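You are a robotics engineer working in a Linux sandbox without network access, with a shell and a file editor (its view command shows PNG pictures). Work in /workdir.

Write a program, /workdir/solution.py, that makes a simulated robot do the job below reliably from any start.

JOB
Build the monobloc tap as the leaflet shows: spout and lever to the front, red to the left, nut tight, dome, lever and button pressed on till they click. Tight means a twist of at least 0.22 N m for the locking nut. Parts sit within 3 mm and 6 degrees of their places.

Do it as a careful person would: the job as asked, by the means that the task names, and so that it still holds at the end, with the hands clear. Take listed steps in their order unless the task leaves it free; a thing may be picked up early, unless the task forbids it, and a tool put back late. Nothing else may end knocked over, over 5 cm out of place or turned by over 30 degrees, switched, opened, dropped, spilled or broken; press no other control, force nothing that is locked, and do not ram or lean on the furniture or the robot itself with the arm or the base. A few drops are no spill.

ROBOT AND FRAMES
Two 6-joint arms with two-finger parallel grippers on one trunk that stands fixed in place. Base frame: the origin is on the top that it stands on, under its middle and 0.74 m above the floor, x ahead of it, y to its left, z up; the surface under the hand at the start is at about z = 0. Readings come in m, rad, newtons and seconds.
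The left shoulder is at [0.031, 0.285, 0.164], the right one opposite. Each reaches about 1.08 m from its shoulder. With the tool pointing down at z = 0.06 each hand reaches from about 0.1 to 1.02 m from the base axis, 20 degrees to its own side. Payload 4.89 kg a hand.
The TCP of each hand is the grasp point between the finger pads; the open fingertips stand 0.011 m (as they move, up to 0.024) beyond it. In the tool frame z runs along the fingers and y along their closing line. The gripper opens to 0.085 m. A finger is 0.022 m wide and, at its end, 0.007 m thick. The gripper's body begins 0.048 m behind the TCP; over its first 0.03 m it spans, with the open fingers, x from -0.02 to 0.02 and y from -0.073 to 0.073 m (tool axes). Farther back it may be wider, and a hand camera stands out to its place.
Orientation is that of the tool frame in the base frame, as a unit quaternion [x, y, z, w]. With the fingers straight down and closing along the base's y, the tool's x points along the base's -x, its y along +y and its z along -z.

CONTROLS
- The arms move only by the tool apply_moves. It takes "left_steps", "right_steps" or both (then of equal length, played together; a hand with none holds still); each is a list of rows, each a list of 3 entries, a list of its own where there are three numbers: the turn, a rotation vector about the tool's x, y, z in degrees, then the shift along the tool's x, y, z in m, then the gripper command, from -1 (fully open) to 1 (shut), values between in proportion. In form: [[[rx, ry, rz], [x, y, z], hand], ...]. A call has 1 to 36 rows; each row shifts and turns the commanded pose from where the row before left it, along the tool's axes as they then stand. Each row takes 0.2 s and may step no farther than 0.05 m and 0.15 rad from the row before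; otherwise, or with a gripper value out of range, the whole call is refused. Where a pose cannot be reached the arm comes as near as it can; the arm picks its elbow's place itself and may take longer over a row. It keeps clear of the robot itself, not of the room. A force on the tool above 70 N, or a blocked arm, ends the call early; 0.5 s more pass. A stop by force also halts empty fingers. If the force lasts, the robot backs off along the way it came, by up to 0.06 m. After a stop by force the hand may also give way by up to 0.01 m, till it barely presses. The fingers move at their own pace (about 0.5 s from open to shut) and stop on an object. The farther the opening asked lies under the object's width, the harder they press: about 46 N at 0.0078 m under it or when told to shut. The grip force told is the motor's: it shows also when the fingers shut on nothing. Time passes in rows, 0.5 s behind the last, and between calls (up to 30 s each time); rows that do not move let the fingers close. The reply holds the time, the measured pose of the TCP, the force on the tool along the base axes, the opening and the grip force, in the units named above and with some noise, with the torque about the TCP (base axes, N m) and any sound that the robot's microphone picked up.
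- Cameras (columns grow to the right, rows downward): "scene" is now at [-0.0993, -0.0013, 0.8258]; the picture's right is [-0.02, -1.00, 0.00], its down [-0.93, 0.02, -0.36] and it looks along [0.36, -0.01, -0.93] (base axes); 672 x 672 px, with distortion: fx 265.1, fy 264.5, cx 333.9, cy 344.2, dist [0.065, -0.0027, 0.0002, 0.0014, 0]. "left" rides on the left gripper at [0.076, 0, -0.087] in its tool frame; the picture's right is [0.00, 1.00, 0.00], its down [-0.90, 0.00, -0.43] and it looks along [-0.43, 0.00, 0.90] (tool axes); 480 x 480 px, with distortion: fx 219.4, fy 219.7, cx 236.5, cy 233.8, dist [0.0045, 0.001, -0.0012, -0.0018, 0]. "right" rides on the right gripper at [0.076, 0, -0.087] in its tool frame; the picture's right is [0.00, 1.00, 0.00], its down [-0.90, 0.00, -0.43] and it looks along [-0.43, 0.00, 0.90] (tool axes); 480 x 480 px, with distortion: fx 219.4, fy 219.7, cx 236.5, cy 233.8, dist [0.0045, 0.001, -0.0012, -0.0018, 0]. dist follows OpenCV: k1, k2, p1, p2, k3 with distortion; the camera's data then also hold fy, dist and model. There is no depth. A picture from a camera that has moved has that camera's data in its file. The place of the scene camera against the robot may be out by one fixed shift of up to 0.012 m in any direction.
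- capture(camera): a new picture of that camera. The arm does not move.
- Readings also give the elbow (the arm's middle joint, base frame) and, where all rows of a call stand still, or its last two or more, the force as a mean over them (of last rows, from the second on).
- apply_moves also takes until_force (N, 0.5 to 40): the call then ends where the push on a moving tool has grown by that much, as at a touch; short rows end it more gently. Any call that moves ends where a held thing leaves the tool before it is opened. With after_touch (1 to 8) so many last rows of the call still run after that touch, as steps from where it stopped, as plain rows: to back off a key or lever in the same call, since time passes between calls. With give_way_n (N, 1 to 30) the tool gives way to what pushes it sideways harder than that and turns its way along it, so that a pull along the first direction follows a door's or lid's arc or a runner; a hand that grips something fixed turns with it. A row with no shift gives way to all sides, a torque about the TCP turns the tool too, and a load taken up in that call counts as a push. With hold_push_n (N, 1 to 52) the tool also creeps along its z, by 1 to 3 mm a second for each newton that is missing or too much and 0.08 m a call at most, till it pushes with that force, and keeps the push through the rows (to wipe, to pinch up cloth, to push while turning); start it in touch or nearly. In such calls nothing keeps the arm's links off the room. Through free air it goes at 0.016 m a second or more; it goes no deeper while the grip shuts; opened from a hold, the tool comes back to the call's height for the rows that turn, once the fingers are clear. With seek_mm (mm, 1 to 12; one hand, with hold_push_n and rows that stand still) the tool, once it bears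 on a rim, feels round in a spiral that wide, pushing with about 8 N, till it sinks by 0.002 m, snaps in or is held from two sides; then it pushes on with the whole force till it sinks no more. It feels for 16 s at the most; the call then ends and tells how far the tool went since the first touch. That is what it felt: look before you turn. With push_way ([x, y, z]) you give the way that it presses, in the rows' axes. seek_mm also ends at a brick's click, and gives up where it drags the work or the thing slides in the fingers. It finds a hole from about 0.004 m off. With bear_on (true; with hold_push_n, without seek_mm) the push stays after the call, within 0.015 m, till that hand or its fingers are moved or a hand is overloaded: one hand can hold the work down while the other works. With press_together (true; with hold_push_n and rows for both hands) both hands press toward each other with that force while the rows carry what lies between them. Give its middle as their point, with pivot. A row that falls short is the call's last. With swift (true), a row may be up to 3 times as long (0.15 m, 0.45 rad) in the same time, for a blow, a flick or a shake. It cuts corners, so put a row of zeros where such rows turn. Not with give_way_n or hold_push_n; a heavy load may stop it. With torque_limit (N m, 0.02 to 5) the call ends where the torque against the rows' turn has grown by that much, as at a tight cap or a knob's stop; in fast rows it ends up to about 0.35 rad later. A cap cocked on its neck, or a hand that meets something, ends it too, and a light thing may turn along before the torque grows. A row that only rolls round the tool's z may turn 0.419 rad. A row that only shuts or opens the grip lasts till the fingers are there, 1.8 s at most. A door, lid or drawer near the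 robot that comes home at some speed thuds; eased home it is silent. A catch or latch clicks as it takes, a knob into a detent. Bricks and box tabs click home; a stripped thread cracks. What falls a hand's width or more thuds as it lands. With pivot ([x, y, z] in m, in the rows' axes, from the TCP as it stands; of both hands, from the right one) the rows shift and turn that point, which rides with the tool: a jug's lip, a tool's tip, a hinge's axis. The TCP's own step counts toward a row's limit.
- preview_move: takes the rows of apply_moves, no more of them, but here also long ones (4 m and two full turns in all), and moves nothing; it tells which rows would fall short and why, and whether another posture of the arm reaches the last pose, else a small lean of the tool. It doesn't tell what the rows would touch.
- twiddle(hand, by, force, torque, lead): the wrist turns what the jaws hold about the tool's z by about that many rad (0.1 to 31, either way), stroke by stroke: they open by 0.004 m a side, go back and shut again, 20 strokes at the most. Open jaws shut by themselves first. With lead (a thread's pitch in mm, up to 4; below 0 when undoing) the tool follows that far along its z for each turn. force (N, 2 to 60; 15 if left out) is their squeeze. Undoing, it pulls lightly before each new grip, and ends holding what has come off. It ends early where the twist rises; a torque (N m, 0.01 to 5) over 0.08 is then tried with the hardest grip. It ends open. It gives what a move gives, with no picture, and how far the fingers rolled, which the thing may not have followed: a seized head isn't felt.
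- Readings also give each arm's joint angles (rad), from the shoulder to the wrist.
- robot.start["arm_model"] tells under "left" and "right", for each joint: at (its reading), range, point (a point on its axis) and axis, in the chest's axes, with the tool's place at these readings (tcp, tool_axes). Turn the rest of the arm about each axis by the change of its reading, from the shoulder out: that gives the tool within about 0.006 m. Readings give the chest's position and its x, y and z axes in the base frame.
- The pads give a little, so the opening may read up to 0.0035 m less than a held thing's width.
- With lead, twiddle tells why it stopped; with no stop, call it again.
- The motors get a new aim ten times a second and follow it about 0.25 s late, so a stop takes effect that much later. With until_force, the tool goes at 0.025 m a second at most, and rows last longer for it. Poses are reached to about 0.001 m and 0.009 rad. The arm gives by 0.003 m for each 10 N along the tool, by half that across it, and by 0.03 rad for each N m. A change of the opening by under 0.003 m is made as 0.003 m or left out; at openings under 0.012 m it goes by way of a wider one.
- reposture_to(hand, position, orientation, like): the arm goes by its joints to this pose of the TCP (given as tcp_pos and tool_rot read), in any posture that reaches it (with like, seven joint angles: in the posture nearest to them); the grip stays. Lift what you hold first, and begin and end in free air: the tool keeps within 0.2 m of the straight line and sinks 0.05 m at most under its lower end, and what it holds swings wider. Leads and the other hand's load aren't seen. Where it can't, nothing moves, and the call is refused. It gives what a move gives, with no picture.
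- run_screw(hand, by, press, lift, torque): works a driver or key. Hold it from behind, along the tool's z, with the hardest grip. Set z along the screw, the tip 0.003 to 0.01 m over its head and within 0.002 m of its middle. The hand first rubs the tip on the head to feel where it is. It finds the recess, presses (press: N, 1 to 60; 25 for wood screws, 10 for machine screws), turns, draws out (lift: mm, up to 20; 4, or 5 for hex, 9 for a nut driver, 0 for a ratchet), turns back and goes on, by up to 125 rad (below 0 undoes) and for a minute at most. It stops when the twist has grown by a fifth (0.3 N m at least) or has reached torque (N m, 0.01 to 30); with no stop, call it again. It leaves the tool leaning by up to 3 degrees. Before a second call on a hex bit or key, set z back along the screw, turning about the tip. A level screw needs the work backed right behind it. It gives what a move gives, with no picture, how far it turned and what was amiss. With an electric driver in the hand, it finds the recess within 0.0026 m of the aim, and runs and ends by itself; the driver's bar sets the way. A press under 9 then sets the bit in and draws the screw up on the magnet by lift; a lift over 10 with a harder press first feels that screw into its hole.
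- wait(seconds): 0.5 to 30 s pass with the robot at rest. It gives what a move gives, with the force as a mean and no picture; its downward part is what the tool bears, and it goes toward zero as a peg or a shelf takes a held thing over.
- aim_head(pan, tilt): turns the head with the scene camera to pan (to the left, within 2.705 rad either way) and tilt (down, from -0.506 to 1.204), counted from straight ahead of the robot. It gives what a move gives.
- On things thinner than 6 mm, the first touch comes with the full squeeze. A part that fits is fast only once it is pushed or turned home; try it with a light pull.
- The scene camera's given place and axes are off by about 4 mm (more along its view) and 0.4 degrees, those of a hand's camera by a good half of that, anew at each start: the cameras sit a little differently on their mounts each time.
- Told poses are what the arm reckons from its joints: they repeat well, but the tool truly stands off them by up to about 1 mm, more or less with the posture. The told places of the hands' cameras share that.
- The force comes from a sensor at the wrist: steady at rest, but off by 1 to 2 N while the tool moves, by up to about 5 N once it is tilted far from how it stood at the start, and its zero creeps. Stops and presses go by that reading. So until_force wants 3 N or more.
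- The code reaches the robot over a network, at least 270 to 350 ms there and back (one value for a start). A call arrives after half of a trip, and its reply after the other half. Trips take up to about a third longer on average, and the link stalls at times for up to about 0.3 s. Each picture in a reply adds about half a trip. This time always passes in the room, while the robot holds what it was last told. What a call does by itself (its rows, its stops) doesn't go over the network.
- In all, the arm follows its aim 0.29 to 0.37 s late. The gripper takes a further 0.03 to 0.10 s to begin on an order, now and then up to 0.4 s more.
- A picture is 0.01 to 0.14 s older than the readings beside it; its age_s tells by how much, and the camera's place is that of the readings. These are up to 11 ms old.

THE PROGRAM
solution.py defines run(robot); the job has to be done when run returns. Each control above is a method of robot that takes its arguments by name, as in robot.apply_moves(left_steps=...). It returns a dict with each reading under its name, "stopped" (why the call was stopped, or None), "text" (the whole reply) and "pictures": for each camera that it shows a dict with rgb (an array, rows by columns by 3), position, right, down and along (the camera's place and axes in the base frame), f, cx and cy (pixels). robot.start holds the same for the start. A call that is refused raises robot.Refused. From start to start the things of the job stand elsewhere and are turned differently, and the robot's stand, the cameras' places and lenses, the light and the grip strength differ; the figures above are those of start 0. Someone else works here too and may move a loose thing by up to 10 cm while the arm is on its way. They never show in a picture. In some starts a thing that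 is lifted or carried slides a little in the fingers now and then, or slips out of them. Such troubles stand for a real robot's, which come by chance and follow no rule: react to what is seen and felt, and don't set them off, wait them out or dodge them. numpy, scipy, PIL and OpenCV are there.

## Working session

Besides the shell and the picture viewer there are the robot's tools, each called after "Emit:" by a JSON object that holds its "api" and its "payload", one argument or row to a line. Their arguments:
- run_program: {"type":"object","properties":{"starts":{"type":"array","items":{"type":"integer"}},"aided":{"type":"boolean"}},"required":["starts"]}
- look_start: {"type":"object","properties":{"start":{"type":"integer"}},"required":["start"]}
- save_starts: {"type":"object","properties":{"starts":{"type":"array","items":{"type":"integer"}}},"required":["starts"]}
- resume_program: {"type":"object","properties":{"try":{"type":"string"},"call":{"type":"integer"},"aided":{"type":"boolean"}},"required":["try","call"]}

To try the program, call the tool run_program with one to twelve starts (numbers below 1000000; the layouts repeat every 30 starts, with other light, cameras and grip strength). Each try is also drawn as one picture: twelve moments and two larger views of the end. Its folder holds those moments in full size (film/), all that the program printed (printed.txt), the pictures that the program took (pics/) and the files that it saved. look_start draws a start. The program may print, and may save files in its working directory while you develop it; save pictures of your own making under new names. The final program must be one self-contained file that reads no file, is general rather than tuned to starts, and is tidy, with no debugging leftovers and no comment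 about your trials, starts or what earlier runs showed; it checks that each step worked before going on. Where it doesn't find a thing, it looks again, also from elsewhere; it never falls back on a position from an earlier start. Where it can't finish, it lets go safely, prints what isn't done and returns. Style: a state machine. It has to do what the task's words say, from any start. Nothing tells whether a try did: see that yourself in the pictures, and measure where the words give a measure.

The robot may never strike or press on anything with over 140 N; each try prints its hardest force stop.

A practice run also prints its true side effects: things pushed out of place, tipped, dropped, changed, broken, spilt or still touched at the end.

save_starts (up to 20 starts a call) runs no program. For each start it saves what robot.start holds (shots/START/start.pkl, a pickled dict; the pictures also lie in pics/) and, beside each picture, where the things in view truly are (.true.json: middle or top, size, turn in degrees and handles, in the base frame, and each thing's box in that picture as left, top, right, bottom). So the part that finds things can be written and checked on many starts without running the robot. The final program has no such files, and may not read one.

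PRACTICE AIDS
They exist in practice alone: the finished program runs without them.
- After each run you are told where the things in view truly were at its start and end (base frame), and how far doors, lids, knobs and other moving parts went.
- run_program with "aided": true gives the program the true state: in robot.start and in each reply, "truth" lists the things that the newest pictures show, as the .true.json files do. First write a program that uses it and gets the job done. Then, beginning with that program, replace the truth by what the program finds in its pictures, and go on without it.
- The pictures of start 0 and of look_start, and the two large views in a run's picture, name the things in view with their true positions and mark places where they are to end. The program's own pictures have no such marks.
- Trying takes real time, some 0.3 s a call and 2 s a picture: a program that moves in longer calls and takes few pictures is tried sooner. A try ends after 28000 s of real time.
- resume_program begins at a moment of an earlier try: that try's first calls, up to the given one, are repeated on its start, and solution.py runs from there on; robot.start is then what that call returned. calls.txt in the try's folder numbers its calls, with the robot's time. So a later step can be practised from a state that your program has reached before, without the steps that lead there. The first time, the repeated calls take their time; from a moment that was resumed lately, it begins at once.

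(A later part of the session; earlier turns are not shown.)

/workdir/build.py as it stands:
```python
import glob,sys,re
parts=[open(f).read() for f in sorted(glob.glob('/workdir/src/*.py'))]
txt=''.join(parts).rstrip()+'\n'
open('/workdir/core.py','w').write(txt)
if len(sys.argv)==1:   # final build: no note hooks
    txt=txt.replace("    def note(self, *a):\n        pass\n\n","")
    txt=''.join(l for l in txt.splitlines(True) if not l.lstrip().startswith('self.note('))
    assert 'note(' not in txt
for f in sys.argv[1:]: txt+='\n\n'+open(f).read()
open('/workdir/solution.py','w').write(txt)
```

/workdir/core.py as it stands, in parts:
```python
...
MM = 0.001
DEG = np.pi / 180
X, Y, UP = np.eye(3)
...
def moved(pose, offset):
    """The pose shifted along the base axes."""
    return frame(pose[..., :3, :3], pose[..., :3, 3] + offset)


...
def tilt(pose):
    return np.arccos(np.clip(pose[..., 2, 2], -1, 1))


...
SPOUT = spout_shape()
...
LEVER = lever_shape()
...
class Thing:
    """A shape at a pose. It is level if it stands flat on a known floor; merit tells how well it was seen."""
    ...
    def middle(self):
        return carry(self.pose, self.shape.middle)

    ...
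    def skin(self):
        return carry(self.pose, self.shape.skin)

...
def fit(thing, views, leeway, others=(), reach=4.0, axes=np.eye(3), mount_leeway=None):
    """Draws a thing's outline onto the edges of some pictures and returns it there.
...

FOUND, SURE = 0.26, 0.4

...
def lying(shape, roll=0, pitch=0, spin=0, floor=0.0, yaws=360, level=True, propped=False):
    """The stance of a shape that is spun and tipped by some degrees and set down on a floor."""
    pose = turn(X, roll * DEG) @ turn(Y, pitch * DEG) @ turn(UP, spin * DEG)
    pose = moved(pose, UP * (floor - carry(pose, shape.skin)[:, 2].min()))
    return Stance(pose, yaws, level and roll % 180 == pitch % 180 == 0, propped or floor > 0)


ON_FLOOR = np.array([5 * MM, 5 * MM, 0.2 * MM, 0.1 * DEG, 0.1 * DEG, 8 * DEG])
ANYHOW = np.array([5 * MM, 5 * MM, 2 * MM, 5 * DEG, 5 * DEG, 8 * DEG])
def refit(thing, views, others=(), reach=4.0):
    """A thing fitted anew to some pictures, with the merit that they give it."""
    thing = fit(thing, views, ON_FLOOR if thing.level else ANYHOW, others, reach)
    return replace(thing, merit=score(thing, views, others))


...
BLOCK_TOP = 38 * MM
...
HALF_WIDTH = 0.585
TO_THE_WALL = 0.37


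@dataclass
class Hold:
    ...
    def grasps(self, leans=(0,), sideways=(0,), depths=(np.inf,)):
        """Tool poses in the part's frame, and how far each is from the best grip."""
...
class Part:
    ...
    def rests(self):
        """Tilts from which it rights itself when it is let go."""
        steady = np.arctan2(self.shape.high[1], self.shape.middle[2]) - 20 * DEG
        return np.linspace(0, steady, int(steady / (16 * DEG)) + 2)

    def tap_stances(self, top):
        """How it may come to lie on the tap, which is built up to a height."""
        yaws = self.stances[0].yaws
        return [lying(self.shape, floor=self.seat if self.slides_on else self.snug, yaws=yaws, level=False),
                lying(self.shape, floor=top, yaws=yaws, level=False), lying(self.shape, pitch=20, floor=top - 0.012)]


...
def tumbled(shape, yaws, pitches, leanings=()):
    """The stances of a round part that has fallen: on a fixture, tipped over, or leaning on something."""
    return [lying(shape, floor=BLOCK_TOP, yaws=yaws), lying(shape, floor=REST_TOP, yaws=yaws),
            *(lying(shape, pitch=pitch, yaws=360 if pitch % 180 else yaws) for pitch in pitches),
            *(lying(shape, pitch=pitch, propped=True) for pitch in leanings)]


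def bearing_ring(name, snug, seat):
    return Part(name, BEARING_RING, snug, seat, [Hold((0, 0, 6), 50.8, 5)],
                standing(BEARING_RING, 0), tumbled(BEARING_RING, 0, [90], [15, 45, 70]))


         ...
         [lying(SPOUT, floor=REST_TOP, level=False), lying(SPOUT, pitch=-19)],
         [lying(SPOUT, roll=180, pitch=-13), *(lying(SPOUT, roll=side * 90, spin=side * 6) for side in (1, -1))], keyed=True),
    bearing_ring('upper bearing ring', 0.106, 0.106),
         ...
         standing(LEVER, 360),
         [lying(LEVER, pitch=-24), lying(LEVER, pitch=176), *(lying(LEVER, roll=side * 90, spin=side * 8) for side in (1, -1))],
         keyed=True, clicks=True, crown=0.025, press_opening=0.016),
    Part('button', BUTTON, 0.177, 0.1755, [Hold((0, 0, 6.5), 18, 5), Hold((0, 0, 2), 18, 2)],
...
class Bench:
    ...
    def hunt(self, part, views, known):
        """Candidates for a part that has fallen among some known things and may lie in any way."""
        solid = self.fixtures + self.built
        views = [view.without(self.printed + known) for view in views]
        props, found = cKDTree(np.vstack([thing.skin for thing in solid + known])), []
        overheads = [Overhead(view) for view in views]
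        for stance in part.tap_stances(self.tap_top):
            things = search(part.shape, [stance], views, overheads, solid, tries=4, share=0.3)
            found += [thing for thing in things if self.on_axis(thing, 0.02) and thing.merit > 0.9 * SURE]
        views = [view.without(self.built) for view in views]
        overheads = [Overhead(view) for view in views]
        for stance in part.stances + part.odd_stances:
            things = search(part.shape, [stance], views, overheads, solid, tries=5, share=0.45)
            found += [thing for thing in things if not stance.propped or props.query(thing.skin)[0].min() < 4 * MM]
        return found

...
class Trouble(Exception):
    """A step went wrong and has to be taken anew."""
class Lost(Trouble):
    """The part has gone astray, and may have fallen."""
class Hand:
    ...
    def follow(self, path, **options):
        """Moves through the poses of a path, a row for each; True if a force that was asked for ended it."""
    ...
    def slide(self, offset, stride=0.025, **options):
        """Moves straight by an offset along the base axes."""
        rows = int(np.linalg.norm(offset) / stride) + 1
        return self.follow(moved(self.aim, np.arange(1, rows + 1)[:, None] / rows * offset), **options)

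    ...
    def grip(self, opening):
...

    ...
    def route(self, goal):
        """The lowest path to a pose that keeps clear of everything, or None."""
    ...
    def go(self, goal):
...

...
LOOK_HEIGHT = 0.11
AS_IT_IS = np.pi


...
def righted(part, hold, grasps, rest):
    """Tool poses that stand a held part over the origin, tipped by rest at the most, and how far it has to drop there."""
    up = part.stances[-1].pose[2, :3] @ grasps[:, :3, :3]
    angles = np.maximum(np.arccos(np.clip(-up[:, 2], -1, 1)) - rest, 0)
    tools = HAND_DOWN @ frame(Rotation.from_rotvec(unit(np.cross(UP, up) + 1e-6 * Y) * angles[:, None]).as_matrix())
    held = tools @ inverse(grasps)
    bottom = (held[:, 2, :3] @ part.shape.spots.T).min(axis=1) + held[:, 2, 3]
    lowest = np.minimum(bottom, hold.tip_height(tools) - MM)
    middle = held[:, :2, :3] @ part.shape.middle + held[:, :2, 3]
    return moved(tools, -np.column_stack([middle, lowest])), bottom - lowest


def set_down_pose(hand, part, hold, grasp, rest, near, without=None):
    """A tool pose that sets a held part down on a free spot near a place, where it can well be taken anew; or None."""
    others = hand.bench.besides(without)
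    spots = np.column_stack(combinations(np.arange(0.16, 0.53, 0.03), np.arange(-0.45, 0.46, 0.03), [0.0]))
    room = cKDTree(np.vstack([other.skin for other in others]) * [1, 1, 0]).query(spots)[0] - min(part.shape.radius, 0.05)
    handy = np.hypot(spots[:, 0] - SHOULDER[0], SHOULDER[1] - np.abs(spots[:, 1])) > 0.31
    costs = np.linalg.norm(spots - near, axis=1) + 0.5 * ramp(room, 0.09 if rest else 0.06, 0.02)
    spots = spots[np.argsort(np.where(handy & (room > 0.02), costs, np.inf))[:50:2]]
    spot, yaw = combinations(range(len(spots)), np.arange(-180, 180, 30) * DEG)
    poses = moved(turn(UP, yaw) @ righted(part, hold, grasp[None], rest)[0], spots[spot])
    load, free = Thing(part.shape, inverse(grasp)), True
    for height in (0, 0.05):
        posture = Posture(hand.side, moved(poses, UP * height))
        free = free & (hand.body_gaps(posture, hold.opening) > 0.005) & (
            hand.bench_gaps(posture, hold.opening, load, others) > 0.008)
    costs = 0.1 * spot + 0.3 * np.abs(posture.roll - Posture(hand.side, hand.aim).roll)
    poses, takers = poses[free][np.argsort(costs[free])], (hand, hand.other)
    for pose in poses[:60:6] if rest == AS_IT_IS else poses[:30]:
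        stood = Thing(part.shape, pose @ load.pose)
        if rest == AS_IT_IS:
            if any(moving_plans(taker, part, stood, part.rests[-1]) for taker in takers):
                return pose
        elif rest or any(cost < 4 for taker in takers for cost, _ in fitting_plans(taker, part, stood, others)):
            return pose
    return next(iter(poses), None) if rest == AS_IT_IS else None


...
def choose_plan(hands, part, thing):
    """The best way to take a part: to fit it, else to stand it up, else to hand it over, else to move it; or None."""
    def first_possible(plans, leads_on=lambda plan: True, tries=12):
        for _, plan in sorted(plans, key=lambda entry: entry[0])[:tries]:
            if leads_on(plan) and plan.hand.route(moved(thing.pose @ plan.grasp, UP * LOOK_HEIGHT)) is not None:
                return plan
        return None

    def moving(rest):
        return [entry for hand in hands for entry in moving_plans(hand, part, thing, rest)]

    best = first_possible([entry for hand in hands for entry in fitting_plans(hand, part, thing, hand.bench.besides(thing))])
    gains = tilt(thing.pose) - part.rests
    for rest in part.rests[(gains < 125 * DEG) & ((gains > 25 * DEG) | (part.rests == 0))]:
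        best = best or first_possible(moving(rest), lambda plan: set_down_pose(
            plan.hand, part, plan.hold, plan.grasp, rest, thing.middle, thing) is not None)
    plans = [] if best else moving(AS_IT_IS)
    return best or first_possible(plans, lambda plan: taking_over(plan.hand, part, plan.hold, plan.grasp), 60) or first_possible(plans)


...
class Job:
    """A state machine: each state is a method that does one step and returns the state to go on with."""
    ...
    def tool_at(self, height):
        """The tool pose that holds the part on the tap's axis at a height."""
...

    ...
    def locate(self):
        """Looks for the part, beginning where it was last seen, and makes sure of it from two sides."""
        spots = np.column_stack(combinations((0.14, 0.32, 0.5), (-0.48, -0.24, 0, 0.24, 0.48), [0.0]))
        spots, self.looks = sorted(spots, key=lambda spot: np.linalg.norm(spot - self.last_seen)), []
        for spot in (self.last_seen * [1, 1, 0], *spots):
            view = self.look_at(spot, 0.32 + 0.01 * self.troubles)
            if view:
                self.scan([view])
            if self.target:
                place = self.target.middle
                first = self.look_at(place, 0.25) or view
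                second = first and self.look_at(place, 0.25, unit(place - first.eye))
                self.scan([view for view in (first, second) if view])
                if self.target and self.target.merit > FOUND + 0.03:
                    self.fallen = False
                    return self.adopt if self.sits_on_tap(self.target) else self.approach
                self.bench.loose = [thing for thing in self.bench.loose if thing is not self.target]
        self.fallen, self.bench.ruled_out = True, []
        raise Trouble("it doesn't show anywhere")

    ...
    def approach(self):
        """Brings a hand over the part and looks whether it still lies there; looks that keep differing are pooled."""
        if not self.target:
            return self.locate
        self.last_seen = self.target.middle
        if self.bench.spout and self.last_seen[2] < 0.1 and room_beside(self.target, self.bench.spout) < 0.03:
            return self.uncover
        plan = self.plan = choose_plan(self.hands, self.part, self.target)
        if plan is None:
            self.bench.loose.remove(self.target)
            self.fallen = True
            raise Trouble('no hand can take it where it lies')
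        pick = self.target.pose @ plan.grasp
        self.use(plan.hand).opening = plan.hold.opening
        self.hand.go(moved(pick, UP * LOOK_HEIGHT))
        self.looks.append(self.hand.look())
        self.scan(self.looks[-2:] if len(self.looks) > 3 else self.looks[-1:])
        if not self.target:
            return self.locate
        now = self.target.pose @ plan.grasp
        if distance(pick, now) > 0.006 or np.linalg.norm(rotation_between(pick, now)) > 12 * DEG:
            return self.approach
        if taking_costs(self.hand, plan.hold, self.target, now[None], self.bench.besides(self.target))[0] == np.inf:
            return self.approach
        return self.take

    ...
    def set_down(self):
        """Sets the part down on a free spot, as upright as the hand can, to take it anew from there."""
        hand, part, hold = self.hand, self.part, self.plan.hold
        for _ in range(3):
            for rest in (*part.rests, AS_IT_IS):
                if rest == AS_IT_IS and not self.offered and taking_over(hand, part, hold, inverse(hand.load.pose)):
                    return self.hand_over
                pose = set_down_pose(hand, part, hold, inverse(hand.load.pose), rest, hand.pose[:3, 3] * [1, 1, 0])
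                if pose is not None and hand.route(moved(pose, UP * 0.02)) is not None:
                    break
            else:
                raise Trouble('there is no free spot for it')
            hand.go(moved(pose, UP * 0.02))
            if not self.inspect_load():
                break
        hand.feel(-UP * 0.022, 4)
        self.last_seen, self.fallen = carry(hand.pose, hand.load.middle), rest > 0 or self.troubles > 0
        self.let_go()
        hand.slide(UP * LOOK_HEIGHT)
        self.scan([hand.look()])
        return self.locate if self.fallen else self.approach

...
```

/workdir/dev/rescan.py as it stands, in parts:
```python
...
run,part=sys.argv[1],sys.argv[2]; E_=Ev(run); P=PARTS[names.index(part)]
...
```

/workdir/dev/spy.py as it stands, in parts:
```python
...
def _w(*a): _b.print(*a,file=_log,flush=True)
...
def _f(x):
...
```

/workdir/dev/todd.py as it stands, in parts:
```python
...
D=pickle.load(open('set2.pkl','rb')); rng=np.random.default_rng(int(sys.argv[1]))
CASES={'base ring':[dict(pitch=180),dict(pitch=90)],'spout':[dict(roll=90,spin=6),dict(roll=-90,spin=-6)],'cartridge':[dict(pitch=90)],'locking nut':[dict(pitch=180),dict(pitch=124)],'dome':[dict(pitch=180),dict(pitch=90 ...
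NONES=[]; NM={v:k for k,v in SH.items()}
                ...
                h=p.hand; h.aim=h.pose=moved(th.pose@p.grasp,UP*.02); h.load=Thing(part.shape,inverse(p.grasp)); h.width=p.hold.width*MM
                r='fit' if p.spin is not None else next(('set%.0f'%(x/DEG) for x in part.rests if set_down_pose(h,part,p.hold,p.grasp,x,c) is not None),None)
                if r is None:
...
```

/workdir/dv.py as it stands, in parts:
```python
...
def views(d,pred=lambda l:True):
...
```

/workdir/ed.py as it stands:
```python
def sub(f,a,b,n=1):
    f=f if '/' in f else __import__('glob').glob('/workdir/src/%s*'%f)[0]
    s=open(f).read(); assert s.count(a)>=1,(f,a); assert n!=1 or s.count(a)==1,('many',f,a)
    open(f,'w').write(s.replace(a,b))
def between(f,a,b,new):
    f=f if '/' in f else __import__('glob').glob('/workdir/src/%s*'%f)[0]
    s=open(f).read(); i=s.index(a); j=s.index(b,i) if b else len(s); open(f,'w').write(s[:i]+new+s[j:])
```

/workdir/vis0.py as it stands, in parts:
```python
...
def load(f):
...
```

```bash
cd /workdir && python3 - <<'E'
from ed import *
sub('35','''    """A thing fitted anew to some pictures, with the merit that they give it."""
    thing = fit(thing, views, ON_FLOOR if thing.level else ANYHOW, others, reach)
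''','''    """A thing fitted anew to some pictures and kept above the bench, with the merit that they give it."""
    thing = fit(thing, views, ON_FLOOR if thing.level else ANYHOW, others, reach)
    sunk, ray = -thing.skin[:, 2].min(), views[-1].eye - thing.middle
    if sunk > 1.5 * MM:
        thing = fit(replace(thing, pose=moved(thing.pose, ray * sunk / ray[2])), views, ON_FLOOR, others, 2.0)
''')
sub('40','''        """Tilts from which it rights itself when it is let go."""
        steady = np.arctan2(self.shape.high[1], self.shape.middle[2]) - 20 * DEG
        return np.linspace(0, steady, int(steady / (16 * DEG)) + 2)
''','''        """Tilts at which it may be let go: it rights itself from them, but for the spout's last, which is on its side."""
        steady = np.arctan2(self.shape.high[1], self.shape.middle[2]) - 20 * DEG
        return np.append(np.linspace(0, steady, int(steady / (16 * DEG)) + 2), [90 * DEG] * (self.shape is SPOUT))
''')
sub('40','''         [lying(LEVER, pitch=-24), lying(LEVER, pitch=176), *(lying(LEVER, roll=side * 90, spin=side * 8) for side in (1, -1))],
''','''         [*tumbled(LEVER, 360, [-24, 176]), *on_its_side(LEVER, 8), *on_its_side(LEVER, -22, propped=True),
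          *on_its_side(LEVER, 8, floor=BLOCK_TOP)],
''')
sub('40','''*(lying(SPOUT, roll=side * 90, spin=side * 6) for side in (1, -1))], keyed=True),''','''*on_its_side(SPOUT, 6)], keyed=True),''')
sub('40','''def bearing_ring(''','''def on_its_side(shape, droop, **options):
    """The stances of a part that lies on its left or right side, with its long end drooping by some degrees."""
    return [lying(shape, roll=side * 90, spin=side * droop, **options) for side in (1, -1)]


def bearing_ring(''')
sub('60','''        spots, self.looks = sorted(spots, key=lambda spot: np.linalg.norm(spot - self.last_seen)), []
''','''        spots, self.looks = sorted(spots, key=lambda spot: np.linalg.norm(spot - self.last_seen)), []
        self.fallen = self.fallen or self.troubles > 0
''')
sub('60','''        self.fallen, self.bench.ruled_out = True, []
        raise Trouble("it doesn't show anywhere")''','''        self.bench.ruled_out = []
        raise Trouble("it doesn't show anywhere")''')
sub('60','''            self.bench.loose.remove(self.target)
            self.fallen = True
            raise Trouble('no hand can take it where it lies')''','''            self.bench.loose.remove(self.target)
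            raise Trouble('no hand can take it where it lies')''')
E
python3 build.py dev/spy.py
sed -i "s/'spout':\[dict(roll=90,spin=6)/'spout':[dict(roll=180,pitch=-13),dict(roll=90,spin=6)/" dev/todd.py
(timeout 500 ./py dev/todd.py 1 spout > /tmp/o0.txt 2>&1 & timeout 500 ./py dev/rescan.py 027_start25 lever 1 400 > /tmp/o1.txt 2>&1; wait); cat /tmp/o0.txt; cat /tmp/o1.txt | cut -c1-170
```

```text
start0 | spou180 set90/34 9s | spou90 set0/45 4s | spou-90 set90/18 15s
start1 | spou180 set90/34 9s | spou90 set0/28 6s | spou-90 set0/43 4s
start3 | spou180 set90/32 8s | spou90 set0/28 4s | spou-90 set90/18 14s
start10 | spou180 set90/43 8s | spou90 set0/28 4s | spou-90 set0/42 3s
start12 | spou180 set90/41 9s | spou90 set0/45 2s | spou-90 set9/36 9s
start15 | spou180 set90/43 6s | spou90 set0/28 3s | spou-90 set0/43 2s
start18 | spou180 set90/33 9s | spou90 set0/42 3s | spou-90 set0/51 3s
start21 | spou180 set90/33 9s | spou90 set0/28 3s | spou-90 set0/42 3s
start27 | spou180 set90/47 9s | spou90 set0/28 3s | spou-90 set0/42 4s
start29 | spou180 set90/33 8s | spou90 NONE(299,-87) 11s | spou-90 set0/42 3s
start5 | spou180 set90/33 10s | spou90 set90/18 15s | spou-90 set0/28 5s
170 1 old (402 -286 18 y164 t0 m0.70) new (402 -286 18 y164 t0 m0.69) TRUE (402 -285 18 y164 t0) 4.4s
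172 1 old (320 -186 17 y91 t180 m0.78) new (319 -189 21 y91 t178 m0.79) TRUE (319 -187 22 y-89 t178) 4.6s
174 2 old (319 -188 22 y91 t177 m0.73) new (319 -188 22 y91 t177 m0.73) TRUE (319 -187 22 y-89 t178) 9.1s
175 1 old (319 -188 20 y90 t174 m0.72) new (320 -188 17 y90 t174 m0.73) TRUE (319 -187 22 y-89 t178) 4.5s
179 1 old (603 206 17 y9 t91 m0.52) new (249 80 56 y-105 t0 m0.38) TRUE (268 111 39 y-86 t114) 3.9s
181 2 old (569 108 10 y-39 t24 m0.46) new (527 172 36 y136 t86 m0.47) TRUE (268 111 39 y-86 t114) 5.6s
182 1 old (267 103 18 y48 t0 m0.34) new (309 94 56 y-177 t0 m0.36) TRUE (268 111 39 y-86 t114) 4.2s
184 2 old (250 31 169 y2 t1 m0.31) new (324 30 56 y-88 t0 m0.31) TRUE (268 111 39 y-86 t114) 7.0s
185 1 old (269 103 18 y65 t0 m0.27) new (240 18 167 y-3 t5 m0.44) TRUE (268 111 39 y-86 t114) 4.2s
187 1 old (266 97 18 y58 t0 m0.28) new (270 108 33 y48 t88 m0.41) TRUE (268 111 39 y-86 t114) 3.6s
188 1 old (268 102 18 y61 t0 m0.29) new (235 30 56 y-91 t0 m0.35) TRUE (268 111 39 y-86 t114) 3.3s
190 1 old (276 104 15 y70 t88 m0.43) new (276 107 33 y68 t88 m0.49) TRUE (276 109 38 y-20 t88) 4.6s
192 2 old (275 106 15 y68 t89 m0.56) new (268 74 53 y-93 t91 m0.57) TRUE (276 109 38 y-20 t88) 7.1s
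193 1 old (275 106 14 y69 t89 m0.39) new (275 110 38 y64 t88 m0.65) TRUE (276 109 38 y-20 t88) 3.8s
194 1 old (267 112 15 y47 t87 m0.43) new (271 104 33 y58 t89 m0.46) TRUE (276 109 38 y-21 t88) 4.9s
196 2 old (280 105 17 y76 t87 m0.37) new (276 108 33 y66 t89 m0.55) TRUE (276 109 38 y-21 t88) 7.4s
197 1 old (280 104 15 y77 t87 m0.40) new (274 110 36 y62 t87 m0.62) TRUE (276 109 38 y-21 t88) 4.2s
198 1 old (272 107 15 y78 t94 m0.40) new (275 110 37 y61 t86 m0.55) TRUE (274 109 38 y-23 t88) 5.3s
200 2 old (285 102 18 y94 t0 m0.30) new (275 109 34 y66 t90 m0.55) TRUE (274 109 38 y-23 t88) 8.4s
201 1 old (285 104 18 y95 t0 m0.27) new (274 110 34 y63 t89 m0.63) TRUE (274 109 38 y-23 t88) 4.1s
203 1 old (287 98 18 y87 t0 m0.27) new (274 109 33 y65 t89 m0.58) TRUE (274 109 38 y-23 t88) 3.9s
204 1 old (283 98 18 y82 t0 m0.28) new (278 72 53 y-113 t93 m0.60) TRUE (274 109 38 y-23 t88) 3.9s
206 1 old (282 99 18 y81 t0 m0.27) new (275 109 34 y62 t84 m0.57) TRUE (274 109 38 y-23 t88) 3.7s
208 1 old (290 109 15 y88 t90 m0.59) new (290 109 34 y86 t86 m0.62) TRUE (290 108 38 y-1 t89) 4.7s
210 2 old (292 105 16 y90 t90 m0.43) new (291 109 36 y89 t89 m0.56) TRUE (290 108 38 y-1 t89) 8.2s
211 1 old (288 105 15 y87 t90 m0.59) new (289 110 34 y87 t90 m0.62) TRUE (290 108 38 y-1 t89) 3.7s
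```

```bash
cd /workdir && python3 - <<'E'
from ed import *
between('40','''        """Tilts at which it may be let go''','''    def tap_stances''','''        """Tilts from which it rights itself when it is let go."""
        steady = np.arctan2(self.shape.high[1], self.shape.middle[2]) - 20 * DEG
        return np.linspace(0, steady, int(steady / (16 * DEG)) + 2)

    @property
    def set_down_tilts(self):
        """Tilts at which it may be set down, the best first; the spout is turned over by way of its side."""
        return np.append(self.rests, [90 * DEG] * (self.shape is SPOUT))

''')
sub('40','''         [*tumbled(LEVER, 360, [-24, 176]), *on_its_side(LEVER, 8), *on_its_side(LEVER, -22, propped=True),
          *on_its_side(LEVER, 8, floor=BLOCK_TOP)],
''','''         [*tumbled(LEVER, 360, [-24, 176]), *on_its_side(LEVER, 8), *on_its_side(LEVER, -26, propped=True)],
''')
sub('40','''def on_its_side(shape, droop, **options):''','''def on_its_side(shape, droop, propped=False):''')
sub('40','''spin=side * droop, **options)''','''spin=side * droop, propped=propped)''')
sub('40','''thing.merit > 0.9 * SURE]''','''thing.merit > LIKELY]''')
sub('40','''            found += [thing for thing in things if not stance.propped or props.query(thing.skin)[0].min() < 4 * MM]
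''','''            found += [thing for thing in things
                      if not stance.propped or thing.merit > LIKELY and props.query(thing.skin)[0].min() < 4 * MM]
''')
sub('35','FOUND, SURE = 0.26, 0.4','FOUND, LIKELY, SURE = 0.26, 0.36, 0.4')
sub('55','''    for pose in poses[:60:6] if rest == AS_IT_IS else poses[:30]:
        stood = Thing(part.shape, pose @ load.pose)
        if rest == AS_IT_IS:
''','''    stays_tipped = rest > part.rests[-1]
    for pose in poses[:60:6] if stays_tipped else poses[:30]:
        stood = Thing(part.shape, pose @ load.pose)
        if stays_tipped:
''')
sub('55','''    return next(iter(poses), None) if rest == AS_IT_IS else None''','''    return next(iter(poses), None) if stays_tipped else None''')
sub('55','''    gains = tilt(thing.pose) - part.rests
    for rest in part.rests[(gains < 125 * DEG) & ((gains > 25 * DEG) | (part.rests == 0))]:
''','''    rests = part.set_down_tilts
    gains = tilt(thing.pose) - rests
    for rest in rests[(gains < 125 * DEG) & ((gains > 25 * DEG) | (rests == 0))]:
''')
sub('60','for rest in (*part.rests, AS_IT_IS):','for rest in (*part.set_down_tilts, AS_IT_IS):')
E
sed -i 's/for x in part.rests if/for x in part.set_down_tilts if/' dev/todd.py
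python3 build.py dev/spy.py
(timeout 500 ./py dev/todd.py 1 spout > /tmp/o0.txt 2>&1 & timeout 500 ./py dev/rescan.py 027_start25 lever 1 400 > /tmp/o1.txt 2>&1; wait); cat /tmp/o0.txt; cat /tmp/o1.txt | cut -c1-170 | sed 's/old.*new//'
```

```text
start0 | spou180 set90/34 17s | spou90 set0/45 3s | spou-90 set90/18 16s
start1 | spou180 set90/34 22s | spou90 set0/28 5s | spou-90 set0/43 4s
start3 | spou180 set90/32 78s | spou90 set0/28 4s | spou-90 set90/18 15s
start10 | spou180 set90/43 116s | spou90 set0/28 4s | spou-90 set0/42 3s
start12 | spou180 set90/41 120s | spou90 set0/45 2s | spou-90 set9/36 8s
170 1  (402 -286 18 y164 t0 m0.69) TRUE (402 -285 18 y164 t0) 3.7s
172 1  (319 -189 21 y91 t178 m0.79) TRUE (319 -187 22 y-89 t178) 4.1s
174 2  (319 -188 22 y91 t177 m0.73) TRUE (319 -187 22 y-89 t178) 7.8s
175 1  (320 -188 17 y90 t174 m0.73) TRUE (319 -187 22 y-89 t178) 4.0s
179 1  (249 80 56 y-105 t0 m0.38) TRUE (268 111 39 y-86 t114) 3.3s
181 2  (527 173 38 y137 t86 m0.48) TRUE (268 111 39 y-86 t114) 4.9s
182 1  (279 104 35 y67 t81 m0.45) TRUE (268 111 39 y-86 t114) 3.5s
184 2  (270 111 36 y45 t99 m0.38) TRUE (268 111 39 y-86 t114) 6.2s
185 1  (240 18 167 y-3 t5 m0.44) TRUE (268 111 39 y-86 t114) 3.7s
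187 1  (271 109 36 y47 t87 m0.40) TRUE (268 111 39 y-86 t114) 3.0s
188 1  (271 111 36 y48 t91 m0.38) TRUE (268 111 39 y-86 t114) 2.8s
190 1  (275 108 37 y66 t88 m0.49) TRUE (276 109 38 y-20 t88) 3.9s
192 2  (276 108 33 y67 t88 m0.56) TRUE (276 109 38 y-20 t88) 6.2s
193 1  (275 110 38 y65 t88 m0.66) TRUE (276 109 38 y-20 t88) 3.2s
194 1  (274 105 37 y62 t88 m0.47) TRUE (276 109 38 y-21 t88) 3.9s
196 2  (275 105 34 y66 t89 m0.46) TRUE (276 109 38 y-21 t88) 6.2s
197 1  (274 110 36 y63 t87 m0.63) TRUE (276 109 38 y-21 t88) 3.3s
198 1  (275 110 37 y61 t87 m0.56) TRUE (274 109 38 y-23 t88) 4.1s
200 2  (274 110 37 y62 t88 m0.58) TRUE (274 109 38 y-23 t88) 6.6s
201 1  (283 104 35 y90 t96 m0.43) TRUE (274 109 38 y-23 t88) 2.9s
203 1  (274 112 36 y62 t89 m0.56) TRUE (274 109 38 y-23 t88) 3.0s
204 1  (272 95 36 y68 t89 m0.40) TRUE (274 109 38 y-23 t88) 3.1s
206 1  (275 109 35 y65 t89 m0.60) TRUE (274 109 38 y-23 t88) 3.2s
208 1  (290 110 36 y86 t87 m0.61) TRUE (290 108 38 y-1 t89) 4.2s
210 2  (291 108 37 y87 t88 m0.56) TRUE (290 108 38 y-1 t89) 7.0s
211 1  (289 108 36 y88 t90 m0.67) TRUE (290 108 38 y-1 t89) 3.4s
```

```bash
cd /workdir && python3 - <<'E'
from ed import *
sub('55','''    up = part.stances[-1].pose[2, :3] @ grasps[:, :3, :3]
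''','''    up = part.stances[-1].pose[2, :3] @ grasps[:, :3, :3]
    if rest == ON_ITS_SIDE:
        up, rest = grasps[:, 1, :3] * -np.copysign(1, grasps[:, 1, 2:3]), 12 * DEG
''')
sub('55','''AS_IT_IS = np.pi
''','')
sub('40','''TO_THE_WALL = 0.37
''','''TO_THE_WALL = 0.37
ON_ITS_SIDE, AS_IT_IS = np.pi / 2, np.pi
''')
sub('40','[90 * DEG] * (self.shape is SPOUT)','[ON_ITS_SIDE] * (self.shape is SPOUT)')
E
python3 build.py dev/spy.py
(timeout 500 ./py dev/todd.py 1 spout > /tmp/o0.txt 2>&1 & timeout 500 ./py dev/todd.py 2 spout > /tmp/o1.txt 2>&1; wait); cat /tmp/o0.txt /tmp/o1.txt
```

```text
start0 | spou180 set90/32 12s | spou90 set0/45 4s | spou-90 set90/18 18s
start1 | spou180 set90/30 18s | spou90 set0/28 6s | spou-90 set0/43 4s
start3 | spou180 set90/30 13s | spou90 set0/28 4s | spou-90 set90/18 16s
start10 | spou180 set90/32 13s | spou90 set0/28 5s | spou-90 set0/42 3s
start12 | spou180 set90/30 15s | spou90 set0/45 2s | spou-90 set9/36 9s
start15 | spou180 set90/26 12s | spou90 set0/28 3s | spou-90 set0/43 2s
start18 | spou180 set90/30 14s | spou90 set0/42 3s | spou-90 set0/51 3s
start21 | spou180 over-NOSET/3 16s | spou90 set0/28 3s | spou-90 set0/42 3s
start27 | spou180 set90/30 15s | spou90 set0/28 3s | spou-90 set0/42 4s
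start29 | spou180 set90/30 12s | spou90 NONE(299,-87) 12s | spou-90 set0/42 3s
start5 | spou180 set90/30 16s | spou90 set90/18 18s | spou-90 set0/28 5s
start0 | spou180 set90/30 14s | spou90 set0/28 3s | spou-90 set0/28 4s
start1 | spou180 set90/32 18s | spou90 set0/44 3s | spou-90 set0/43 5s
start3 | spou180 set90/30 10s | spou90 set0/44 3s | spou-90 set0/32 3s
start10 | spou180 set90/30 13s | spou90 set0/47 3s | spou-90 set9/30 10s
start12 | spou180 set90/32 13s | spou90 set90/18 15s | spou-90 set0/43 4s
start15 | spou180 set90/26 14s | spou90 set0/37 2s | spou-90 set9/47 4s
start18 | spou180 set90/32 13s | spou90 set0/44 4s | spou-90 set0/51 3s
start21 | spou180 over-NOSET/3 16s | spou90 set90/18 17s | spou-90 set0/28 3s
start27 | spou180 set90/30 16s | spou90 set0/43 4s | spou-90 set0/43 3s
start29 | spou180 set90/30 13s | spou90 set0/32 4s | spou-90 set90/18 17s
start5 | spou180 set90/26 13s | spou90 set9/36 11s | spou-90 set0/43 5s
```

```bash
cd /workdir && cat dev/drop.py; cat > dev/spoutdrop.py <<'E'
# practice only: rings let go right over the tap, the spout let go three times; ends after the upper ring
_CAP=800
_bring=Job.bring; _insert=Job.insert; _dropped=[]
def _rng(self): return np.random.default_rng(int(abs(self.robot.start['left_tcp_pos'][0]*1e6+self.robot.start['pictures']['scene']['f']*1e3))+len(_dropped))
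def _slipping(self):
    h=self.hand
    if self.part.name!='spout' or _dropped.count('spout')>=3: return _bring(self)
    _dropped.append('spout'); rng=_rng(self)
    path=h.route(self.tool_at(self.bench.tap_top+0.02))
    if path is None: return _bring(self)
    k=int(rng.integers(max(len(path)//3,1),len(path)+1)); h.follow(path[:k]); h.load=None; h.grip(min(h.width+.012,.085))
    _w('DROPPED',self.part.name,'%d/%d'%(k,len(path)),_f(h.pose[:3,3]))
    raise Lost('let go on purpose')
def _inserting(self):
    h=self.hand
    if 'ring' not in self.part.name or self.part.name in _dropped: return _insert(self)
    _dropped.append(self.part.name); h.slide(-UP*_rng(self).uniform(0.0,.018)); h.load=None; h.grip(min(h.width+.008,.085))
    _w('DROPPED',self.part.name,_f(h.pose[:3,3]))
    raise Lost('let go on purpose')
Job.bring,Job.insert=_slipping,_inserting
_np=Job.next_part
def _next(self):
    s=_np(self)
    return self.finish if self.part.name=='cartridge' else s
Job.next_part=_next
E
python3 build.py dev/spy.py dev/spoutdrop.py
```

```text
# practice only: drops each part once on purpose, to exercise finding and righting
_CAP=1250
_bring=Job.bring; _dropped=set()
def _dropping(self):
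    h=self.hand
    if self.part.name in _dropped or self.part.name=='upper bearing ring': return _bring(self)
    _dropped.add(self.part.name)
    rng=np.random.default_rng(int(abs(self.robot.start['left_tcp_pos'][0]*1e6+self.robot.start['pictures']['scene']['f']*1e3))+len(_dropped))
    pitch=rng.choice([30,50,70,90,110])*DEG
    for k in range(200):
        spot=np.array([rng.uniform(.25,.48),h.side*rng.uniform(-.05,.3),rng.uniform(.08,.16)+.06*(self.part.shape is SPOUT)])
        if cKDTree(np.vstack([o.skin for o in self.bench])[:,:2]).query(spot[:2])[0]<(.03 if k<150 else 0): continue
        pose=moved(turn(UP,rng.uniform(-3.1,3.1))@turn(Y,pitch*(1 if k<100 else .6))@HAND_DOWN,spot); P=Posture(h.side,pose)
        if h.body_gaps(P,.085)[0]>.01 and h.bench_gaps(P,.085,h.load)[0]>.03 and h.route(pose) is not None: break
    else: return _bring(self)
    h.go(pose); h.load=None; h.grip(.085); _w('DROPPED',self.part.name,'pitch %.0f'%(180-tilt(pose)/DEG),_f(spot))
    raise Lost('dropped on purpose')
Job.bring=_dropping
```

Emit:
{"api": "run_program", "payload": {
  "starts": [16,11,17,2,10,21],
  "aided": true
}}

```text
start 16: the program ran to its end; ended at 778 s after 315 calls; force stops 1, the hardest at 96 N; side effects: none; picture: runs/028_start16/film.png
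truly, at the start (base frame, m): chrome base ring middle [0.343, 0.158, 0.005], turned -114.0 degrees; bearing ring middle [0.179, -0.006, 0.004], turned 117.0 degrees; bearing ring middle [0.235, 0.295, 0.004], turned -70.0 degrees; swivel spout middle [0.319, -0.248, 0.056], turned -112.0 degrees; tap cartridge middle [0.41, -0.072, 0.033], turned 9.0 degrees; locking nut middle [0.254, 0.091, 0.013], turned 130.0 degrees; chrome dome middle [0.429, 0.317, 0.018], turned -35.0 degrees; tap lever middle [0.431, -0.405, 0.018], turned 10.0 degrees; red and blue button middle [0.296, -0.382, 0.005], turned -88.0 degrees; leaflet middle [0.582, -0.123, 0.133], turned -89.0 degrees; spout rest middle [0.319, -0.248, 0.031], turned -112.0 degrees
truly, at the end (base frame, m): chrome base ring middle [0.33, -0.085, 0.043], turned -67.0 degrees; bearing ring middle [0.33, -0.085, 0.052], turned -144.0 degrees; bearing ring middle [0.33, -0.085, 0.06], turned -114.0 degrees; swivel spout middle [0.161, -0.06, 0.028], turned -60.0 degrees; tap cartridge middle [0.41, -0.072, 0.033], turned 9.0 degrees; locking nut middle [0.254, 0.091, 0.013], turned 130.0 degrees; chrome dome middle [0.429, 0.317, 0.018], turned -35.0 degrees; tap lever middle [0.431, -0.405, 0.018], turned 10.0 degrees; red and blue button middle [0.296, -0.382, 0.005], turned -88.0 degrees; mixer tap carton middle [0.605, -0.515, 0.035], turned -93.0 degrees
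[47] base ring: let go on purpose
[78] lower bearing ring: the fingers met something on the way down
[102] lower bearing ring: let go on purpose
[161] spout: let go on purpose
[185] spout: the right arm was stopped: stopped in row 12 (right hand): the force on the tool passed its limit at 96 N (the readings are from after the stop); the commanded pose is now the measured one
[203] spout: the hands met each other
[230] spout: let go on purpose
[258] spout: it sits wrongly and is taken off again
[315] Not done: spout, upper bearing ring, cartridge, locking nut, dome, lever, button

start 11: the program ran to its end; ended at 1161 s after 566 calls; force stops 0; side effects: none; picture: runs/028_start11/film.png
truly, at the start (base frame, m): chrome base ring middle [0.271, 0.116, 0.005], turned -101.0 degrees; bearing ring middle [0.187, 0.19, 0.004], turned -20.0 degrees; bearing ring middle [0.225, 0.305, 0.004], turned 14.0 degrees; swivel spout middle [0.248, -0.232, 0.056], turned -113.0 degrees; tap cartridge middle [0.221, -0.047, 0.033], turned -31.0 degrees; locking nut middle [0.309, 0.198, 0.013], turned -92.0 degrees; chrome dome middle [0.383, 0.329, 0.018], turned 44.0 degrees; tap lever middle [0.366, -0.382, 0.018], turned -5.0 degrees; red and blue button middle [0.256, -0.346, 0.005], turned -116.0 degrees; leaflet middle [0.585, -0.063, 0.133], turned -99.0 degrees
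truly, at the end (base frame, m): chrome base ring middle [0.33, -0.085, 0.043], turned -106.0 degrees; bearing ring middle [0.33, -0.085, 0.052], turned -18.0 degrees; bearing ring middle [0.33, -0.085, 0.06], turned -18.0 degrees; swivel spout middle [0.31, -0.159, 0.11], turned -15.0 degrees; tap cartridge middle [0.234, -0.041, 0.033], turned -33.0 degrees; locking nut middle [0.309, 0.198, 0.013], turned -92.0 degrees; chrome dome middle [0.383, 0.329, 0.018], turned 44.0 degrees; tap lever middle [0.366, -0.382, 0.018], turned -5.0 degrees; red and blue button middle [0.256, -0.346, 0.005], turned -116.0 degrees; mixer tap carton middle [0.605, -0.515, 0.035], turned -93.0 degrees
[38] base ring: let go on purpose
[59] lower bearing ring: let go on purpose
[127] spout: it slipped out of the fingers
[170] spout: let go on purpose
[190] spout: let go on purpose
[210] spout: it slipped out of the fingers
[566] Not done: upper bearing ring, cartridge, locking nut, dome, lever, button

start 17: the program ran to its end; ended at 1297 s after 667 calls; force stops 0; side effects: none; picture: runs/028_start17/film.png
truly, at the start (base frame, m): chrome base ring middle [0.192, 0.084, 0.005], turned -126.0 degrees; bearing ring middle [0.182, 0.344, 0.004], turned -15.0 degrees; bearing ring middle [0.39, 0.275, 0.004], turned 55.0 degrees; swivel spout middle [0.359, -0.229, 0.056], turned -98.0 degrees; tap cartridge middle [0.508, -0.048, 0.033], turned -155.0 degrees; locking nut middle [0.472, 0.151, 0.013], turned 40.0 degrees; chrome dome middle [0.533, 0.312, 0.018], turned -142.0 degrees; tap lever middle [0.397, -0.393, 0.018], turned -101.0 degrees; red and blue button middle [0.298, -0.335, 0.005], turned -95.0 degrees; leaflet middle [0.651,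 -0.08, 0.133], turned -90.0 degrees; spout rest middle [0.359, -0.229, 0.031], turned -98.0 degrees
truly, at the end (base frame, m): chrome base ring middle [0.38, -0.035, 0.043], turned 135.0 degrees; bearing ring middle [0.38, -0.035, 0.06], turned -51.0 degrees; bearing ring middle [0.38, -0.035, 0.052], turned 24.0 degrees; swivel spout middle [0.304, -0.027, 0.11], turned -96.0 degrees; tap cartridge middle [0.508, -0.048, 0.033], turned -155.0 degrees; locking nut middle [0.472, 0.151, 0.013], turned 40.0 degrees; chrome dome middle [0.533, 0.312, 0.018], turned -142.0 degrees; tap lever middle [0.397, -0.393, 0.018], turned -101.0 degrees; red and blue button middle [0.298, -0.335, 0.005], turned -95.0 degrees; mixer tap carton middle [0.655, -0.465, 0.035], turned -93.0 degrees
[31] base ring: it slipped out of the fingers
[51] base ring: let go on purpose
[149] lower bearing ring: let go on purpose
[211] spout: let go on purpose
[230] spout: let go on purpose
[247] spout: it slipped out of the fingers
[295] spout: it slipped out of the fingers
[352] spout: it slipped out of the fingers
[435] upper bearing ring: it doesn't show anywhere
[455] upper bearing ring: no hand can take it where it lies
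[561] upper bearing ring: it doesn't show anywhere
[588] upper bearing ring: no hand can take it where it lies
[605] upper bearing ring: the right arm has no free way
[644] upper bearing ring: no hand can take it where it lies
[667] The tap is built.

start 2: the program ran to its end; ended at 1473 s after 706 calls; force stops 0; side effects: mx spout was dropped, not set down; picture: runs/028_start2/film.png
truly, at the start (base frame, m): chrome base ring middle [0.282, -0.044, 0.005], turned 94.0 degrees; bearing ring middle [0.1, 0.147, 0.004], turned -34.0 degrees; bearing ring middle [0.247, 0.204, 0.004], turned -96.0 degrees; swivel spout middle [0.363, -0.212, 0.056], turned -66.0 degrees; tap cartridge middle [0.533, 0.249, 0.033], turned -82.0 degrees; locking nut middle [0.332, 0.185, 0.013], turned -21.0 degrees; chrome dome middle [0.489, 0.337, 0.018], turned -46.0 degrees; tap lever middle [0.416, -0.411, 0.018], turned -44.0 degrees; red and blue button middle [0.198, -0.281, 0.005], turned -106.0 degrees; leaflet middle [0.629, -0.053, 0.133], turned -95.0 degrees; spout rest middle [0.363, -0.212, 0.031], turned -66.0 degrees
truly, at the end (base frame, m): chrome base ring middle [0.38, -0.035, 0.043], turned 154.0 degrees; bearing ring middle [0.38, -0.035, 0.06], turned -9.0 degrees; bearing ring middle [0.38, -0.035, 0.052], turned -110.0 degrees; swivel spout middle [0.303, -0.035, 0.11], turned -90.0 degrees; tap cartridge middle [0.533, 0.249, 0.033], turned -82.0 degrees; locking nut middle [0.332, 0.185, 0.013], turned -21.0 degrees; chrome dome middle [0.489, 0.337, 0.018], turned -46.0 degrees; tap lever middle [0.416, -0.411, 0.018], turned -44.0 degrees; red and blue button middle [0.198, -0.281, 0.005], turned -106.0 degrees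; mixer tap carton middle [0.655, -0.465, 0.035], turned -93.0 degrees
[39] base ring: let go on purpose
[58] lower bearing ring: let go on purpose
[88] spout: let go on purpose
[150] spout: let go on purpose
[168] spout: let go on purpose
[327] upper bearing ring: it doesn't show anywhere
[410] upper bearing ring: it doesn't show anywhere
[422] upper bearing ring: no hand can take it where it lies
[504] upper bearing ring: it doesn't show anywhere
[586] upper bearing ring: it doesn't show anywhere
[640] upper bearing ring: no hand can take it where it lies
[666] upper bearing ring: no hand can take it where it lies
[703] upper bearing ring: no hand can take it where it lies
[706] Not done: upper bearing ring, cartridge, locking nut, dome, lever, button

start 10: the program ran to its end; ended at 794 s after 335 calls; force stops 0; side effects: mx spout was dropped, not set down; picture: runs/028_start10/film.png
truly, at the start (base frame, m): chrome base ring middle [0.282, 0.087, 0.005], turned -151.0 degrees; bearing ring middle [0.243, 0.525, 0.004], turned 129.0 degrees; bearing ring middle [0.476, 0.249, 0.004], turned -128.0 degrees; swivel spout middle [0.334, -0.091, 0.056], turned -91.0 degrees; tap cartridge middle [0.186, 0.04, 0.033], turned 7.0 degrees; locking nut middle [0.379, 0.278, 0.013], turned -127.0 degrees; chrome dome middle [0.514, 0.335, 0.018], turned -93.0 degrees; tap lever middle [0.405, -0.18, 0.018], turned -97.0 degrees; red and blue button middle [0.443, -0.259, 0.005], turned -173.0 degrees; leaflet middle [0.658, 0.031, 0.133], turned -88.0 degrees; mixer tap carton middle [0.655, -0.365, 0.035], turned -93.0 degrees; spout rest middle [0.333, -0.091, 0.031], turned -91.0 degrees
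truly, at the end (base frame, m): chrome base ring middle [0.38, 0.065, 0.043], turned -166.0 degrees; bearing ring middle [0.38, 0.065, 0.06], turned 33.0 degrees; bearing ring middle [0.38, 0.065, 0.052], turned -165.0 degrees; swivel spout middle [0.219, 0.059, 0.028], turned -60.0 degrees; tap cartridge middle [0.136, 0.156, 0.033], turned 88.0 degrees; locking nut middle [0.379, 0.278, 0.013], turned -127.0 degrees; chrome dome middle [0.514, 0.335, 0.018], turned -93.0 degrees; tap lever middle [0.405, -0.18, 0.018], turned -97.0 degrees; red and blue button middle [0.443, -0.259, 0.005], turned -173.0 degrees; hood switch module middle [0.32, -0.829, 0.02], turned -88.0 degrees
[35] base ring: let go on purpose
[55] lower bearing ring: let go on purpose
[113] spout: let go on purpose
[160] spout: let go on purpose
[177] spout: the fingers didn't close on it
[228] spout: let go on purpose
[335] Not done: spout, upper bearing ring, cartridge, locking nut, dome, lever, button

start 21: the program ran to its end; ended at 895 s after 447 calls; force stops 0; side effects: none; picture: runs/028_start21/film.png
truly, at the start (base frame, m): chrome base ring middle [0.121, 0.231, 0.005], turned 31.0 degrees; bearing ring middle [0.174, -0.085, 0.004], turned -76.0 degrees; bearing ring middle [0.143, 0.023, 0.004], turned -157.0 degrees; swivel spout middle [0.285, -0.198, 0.056], turned -102.0 degrees; tap cartridge middle [0.237, 0.199, 0.033], turned 15.0 degrees; locking nut middle [0.324, 0.273, 0.013], turned -84.0 degrees; chrome dome middle [0.229, 0.344, 0.018], turned -179.0 degrees; tap lever middle [0.335, -0.349, 0.018], turned 88.0 degrees; red and blue button middle [0.194, -0.332, 0.005], turned -28.0 degrees; leaflet middle [0.528, 0.016, 0.133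], turned -89.0 degrees
truly, at the end (base frame, m): chrome base ring middle [0.28, -0.035, 0.043], turned 51.0 degrees; bearing ring middle [0.28, -0.035, 0.052], turned -69.0 degrees; bearing ring middle [0.28, -0.035, 0.06], turned -136.0 degrees; swivel spout middle [0.25, -0.106, 0.11], turned -23.0 degrees; tap cartridge middle [0.237, 0.199, 0.033], turned 15.0 degrees; locking nut middle [0.324, 0.273, 0.013], turned -84.0 degrees; chrome dome middle [0.229, 0.344, 0.018], turned -179.0 degrees; tap lever middle [0.335, -0.349, 0.018], turned 88.0 degrees; red and blue button middle [0.194, -0.332, 0.005], turned -28.0 degrees; mixer tap carton middle [0.555, -0.465, 0.035], turned -93.0 degrees
[45] base ring: it slipped out of the fingers
[66] base ring: let go on purpose
[69] base ring: no hand can take it where it lies
[90] lower bearing ring: let go on purpose
[131] spout: let go on purpose
[148] spout: let go on purpose
[193] spout: let go on purpose
[317] upper bearing ring: it doesn't show anywhere
[333] upper bearing ring: no hand can take it where it lies
[348] upper bearing ring: no hand can take it where it lies
[382] upper bearing ring: let go on purpose
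[396] upper bearing ring: no hand can take it where it lies
[414] upper bearing ring: it doesn't show on the tap
[430] upper bearing ring: it doesn't show on the tap
[447] The tap is built.
```

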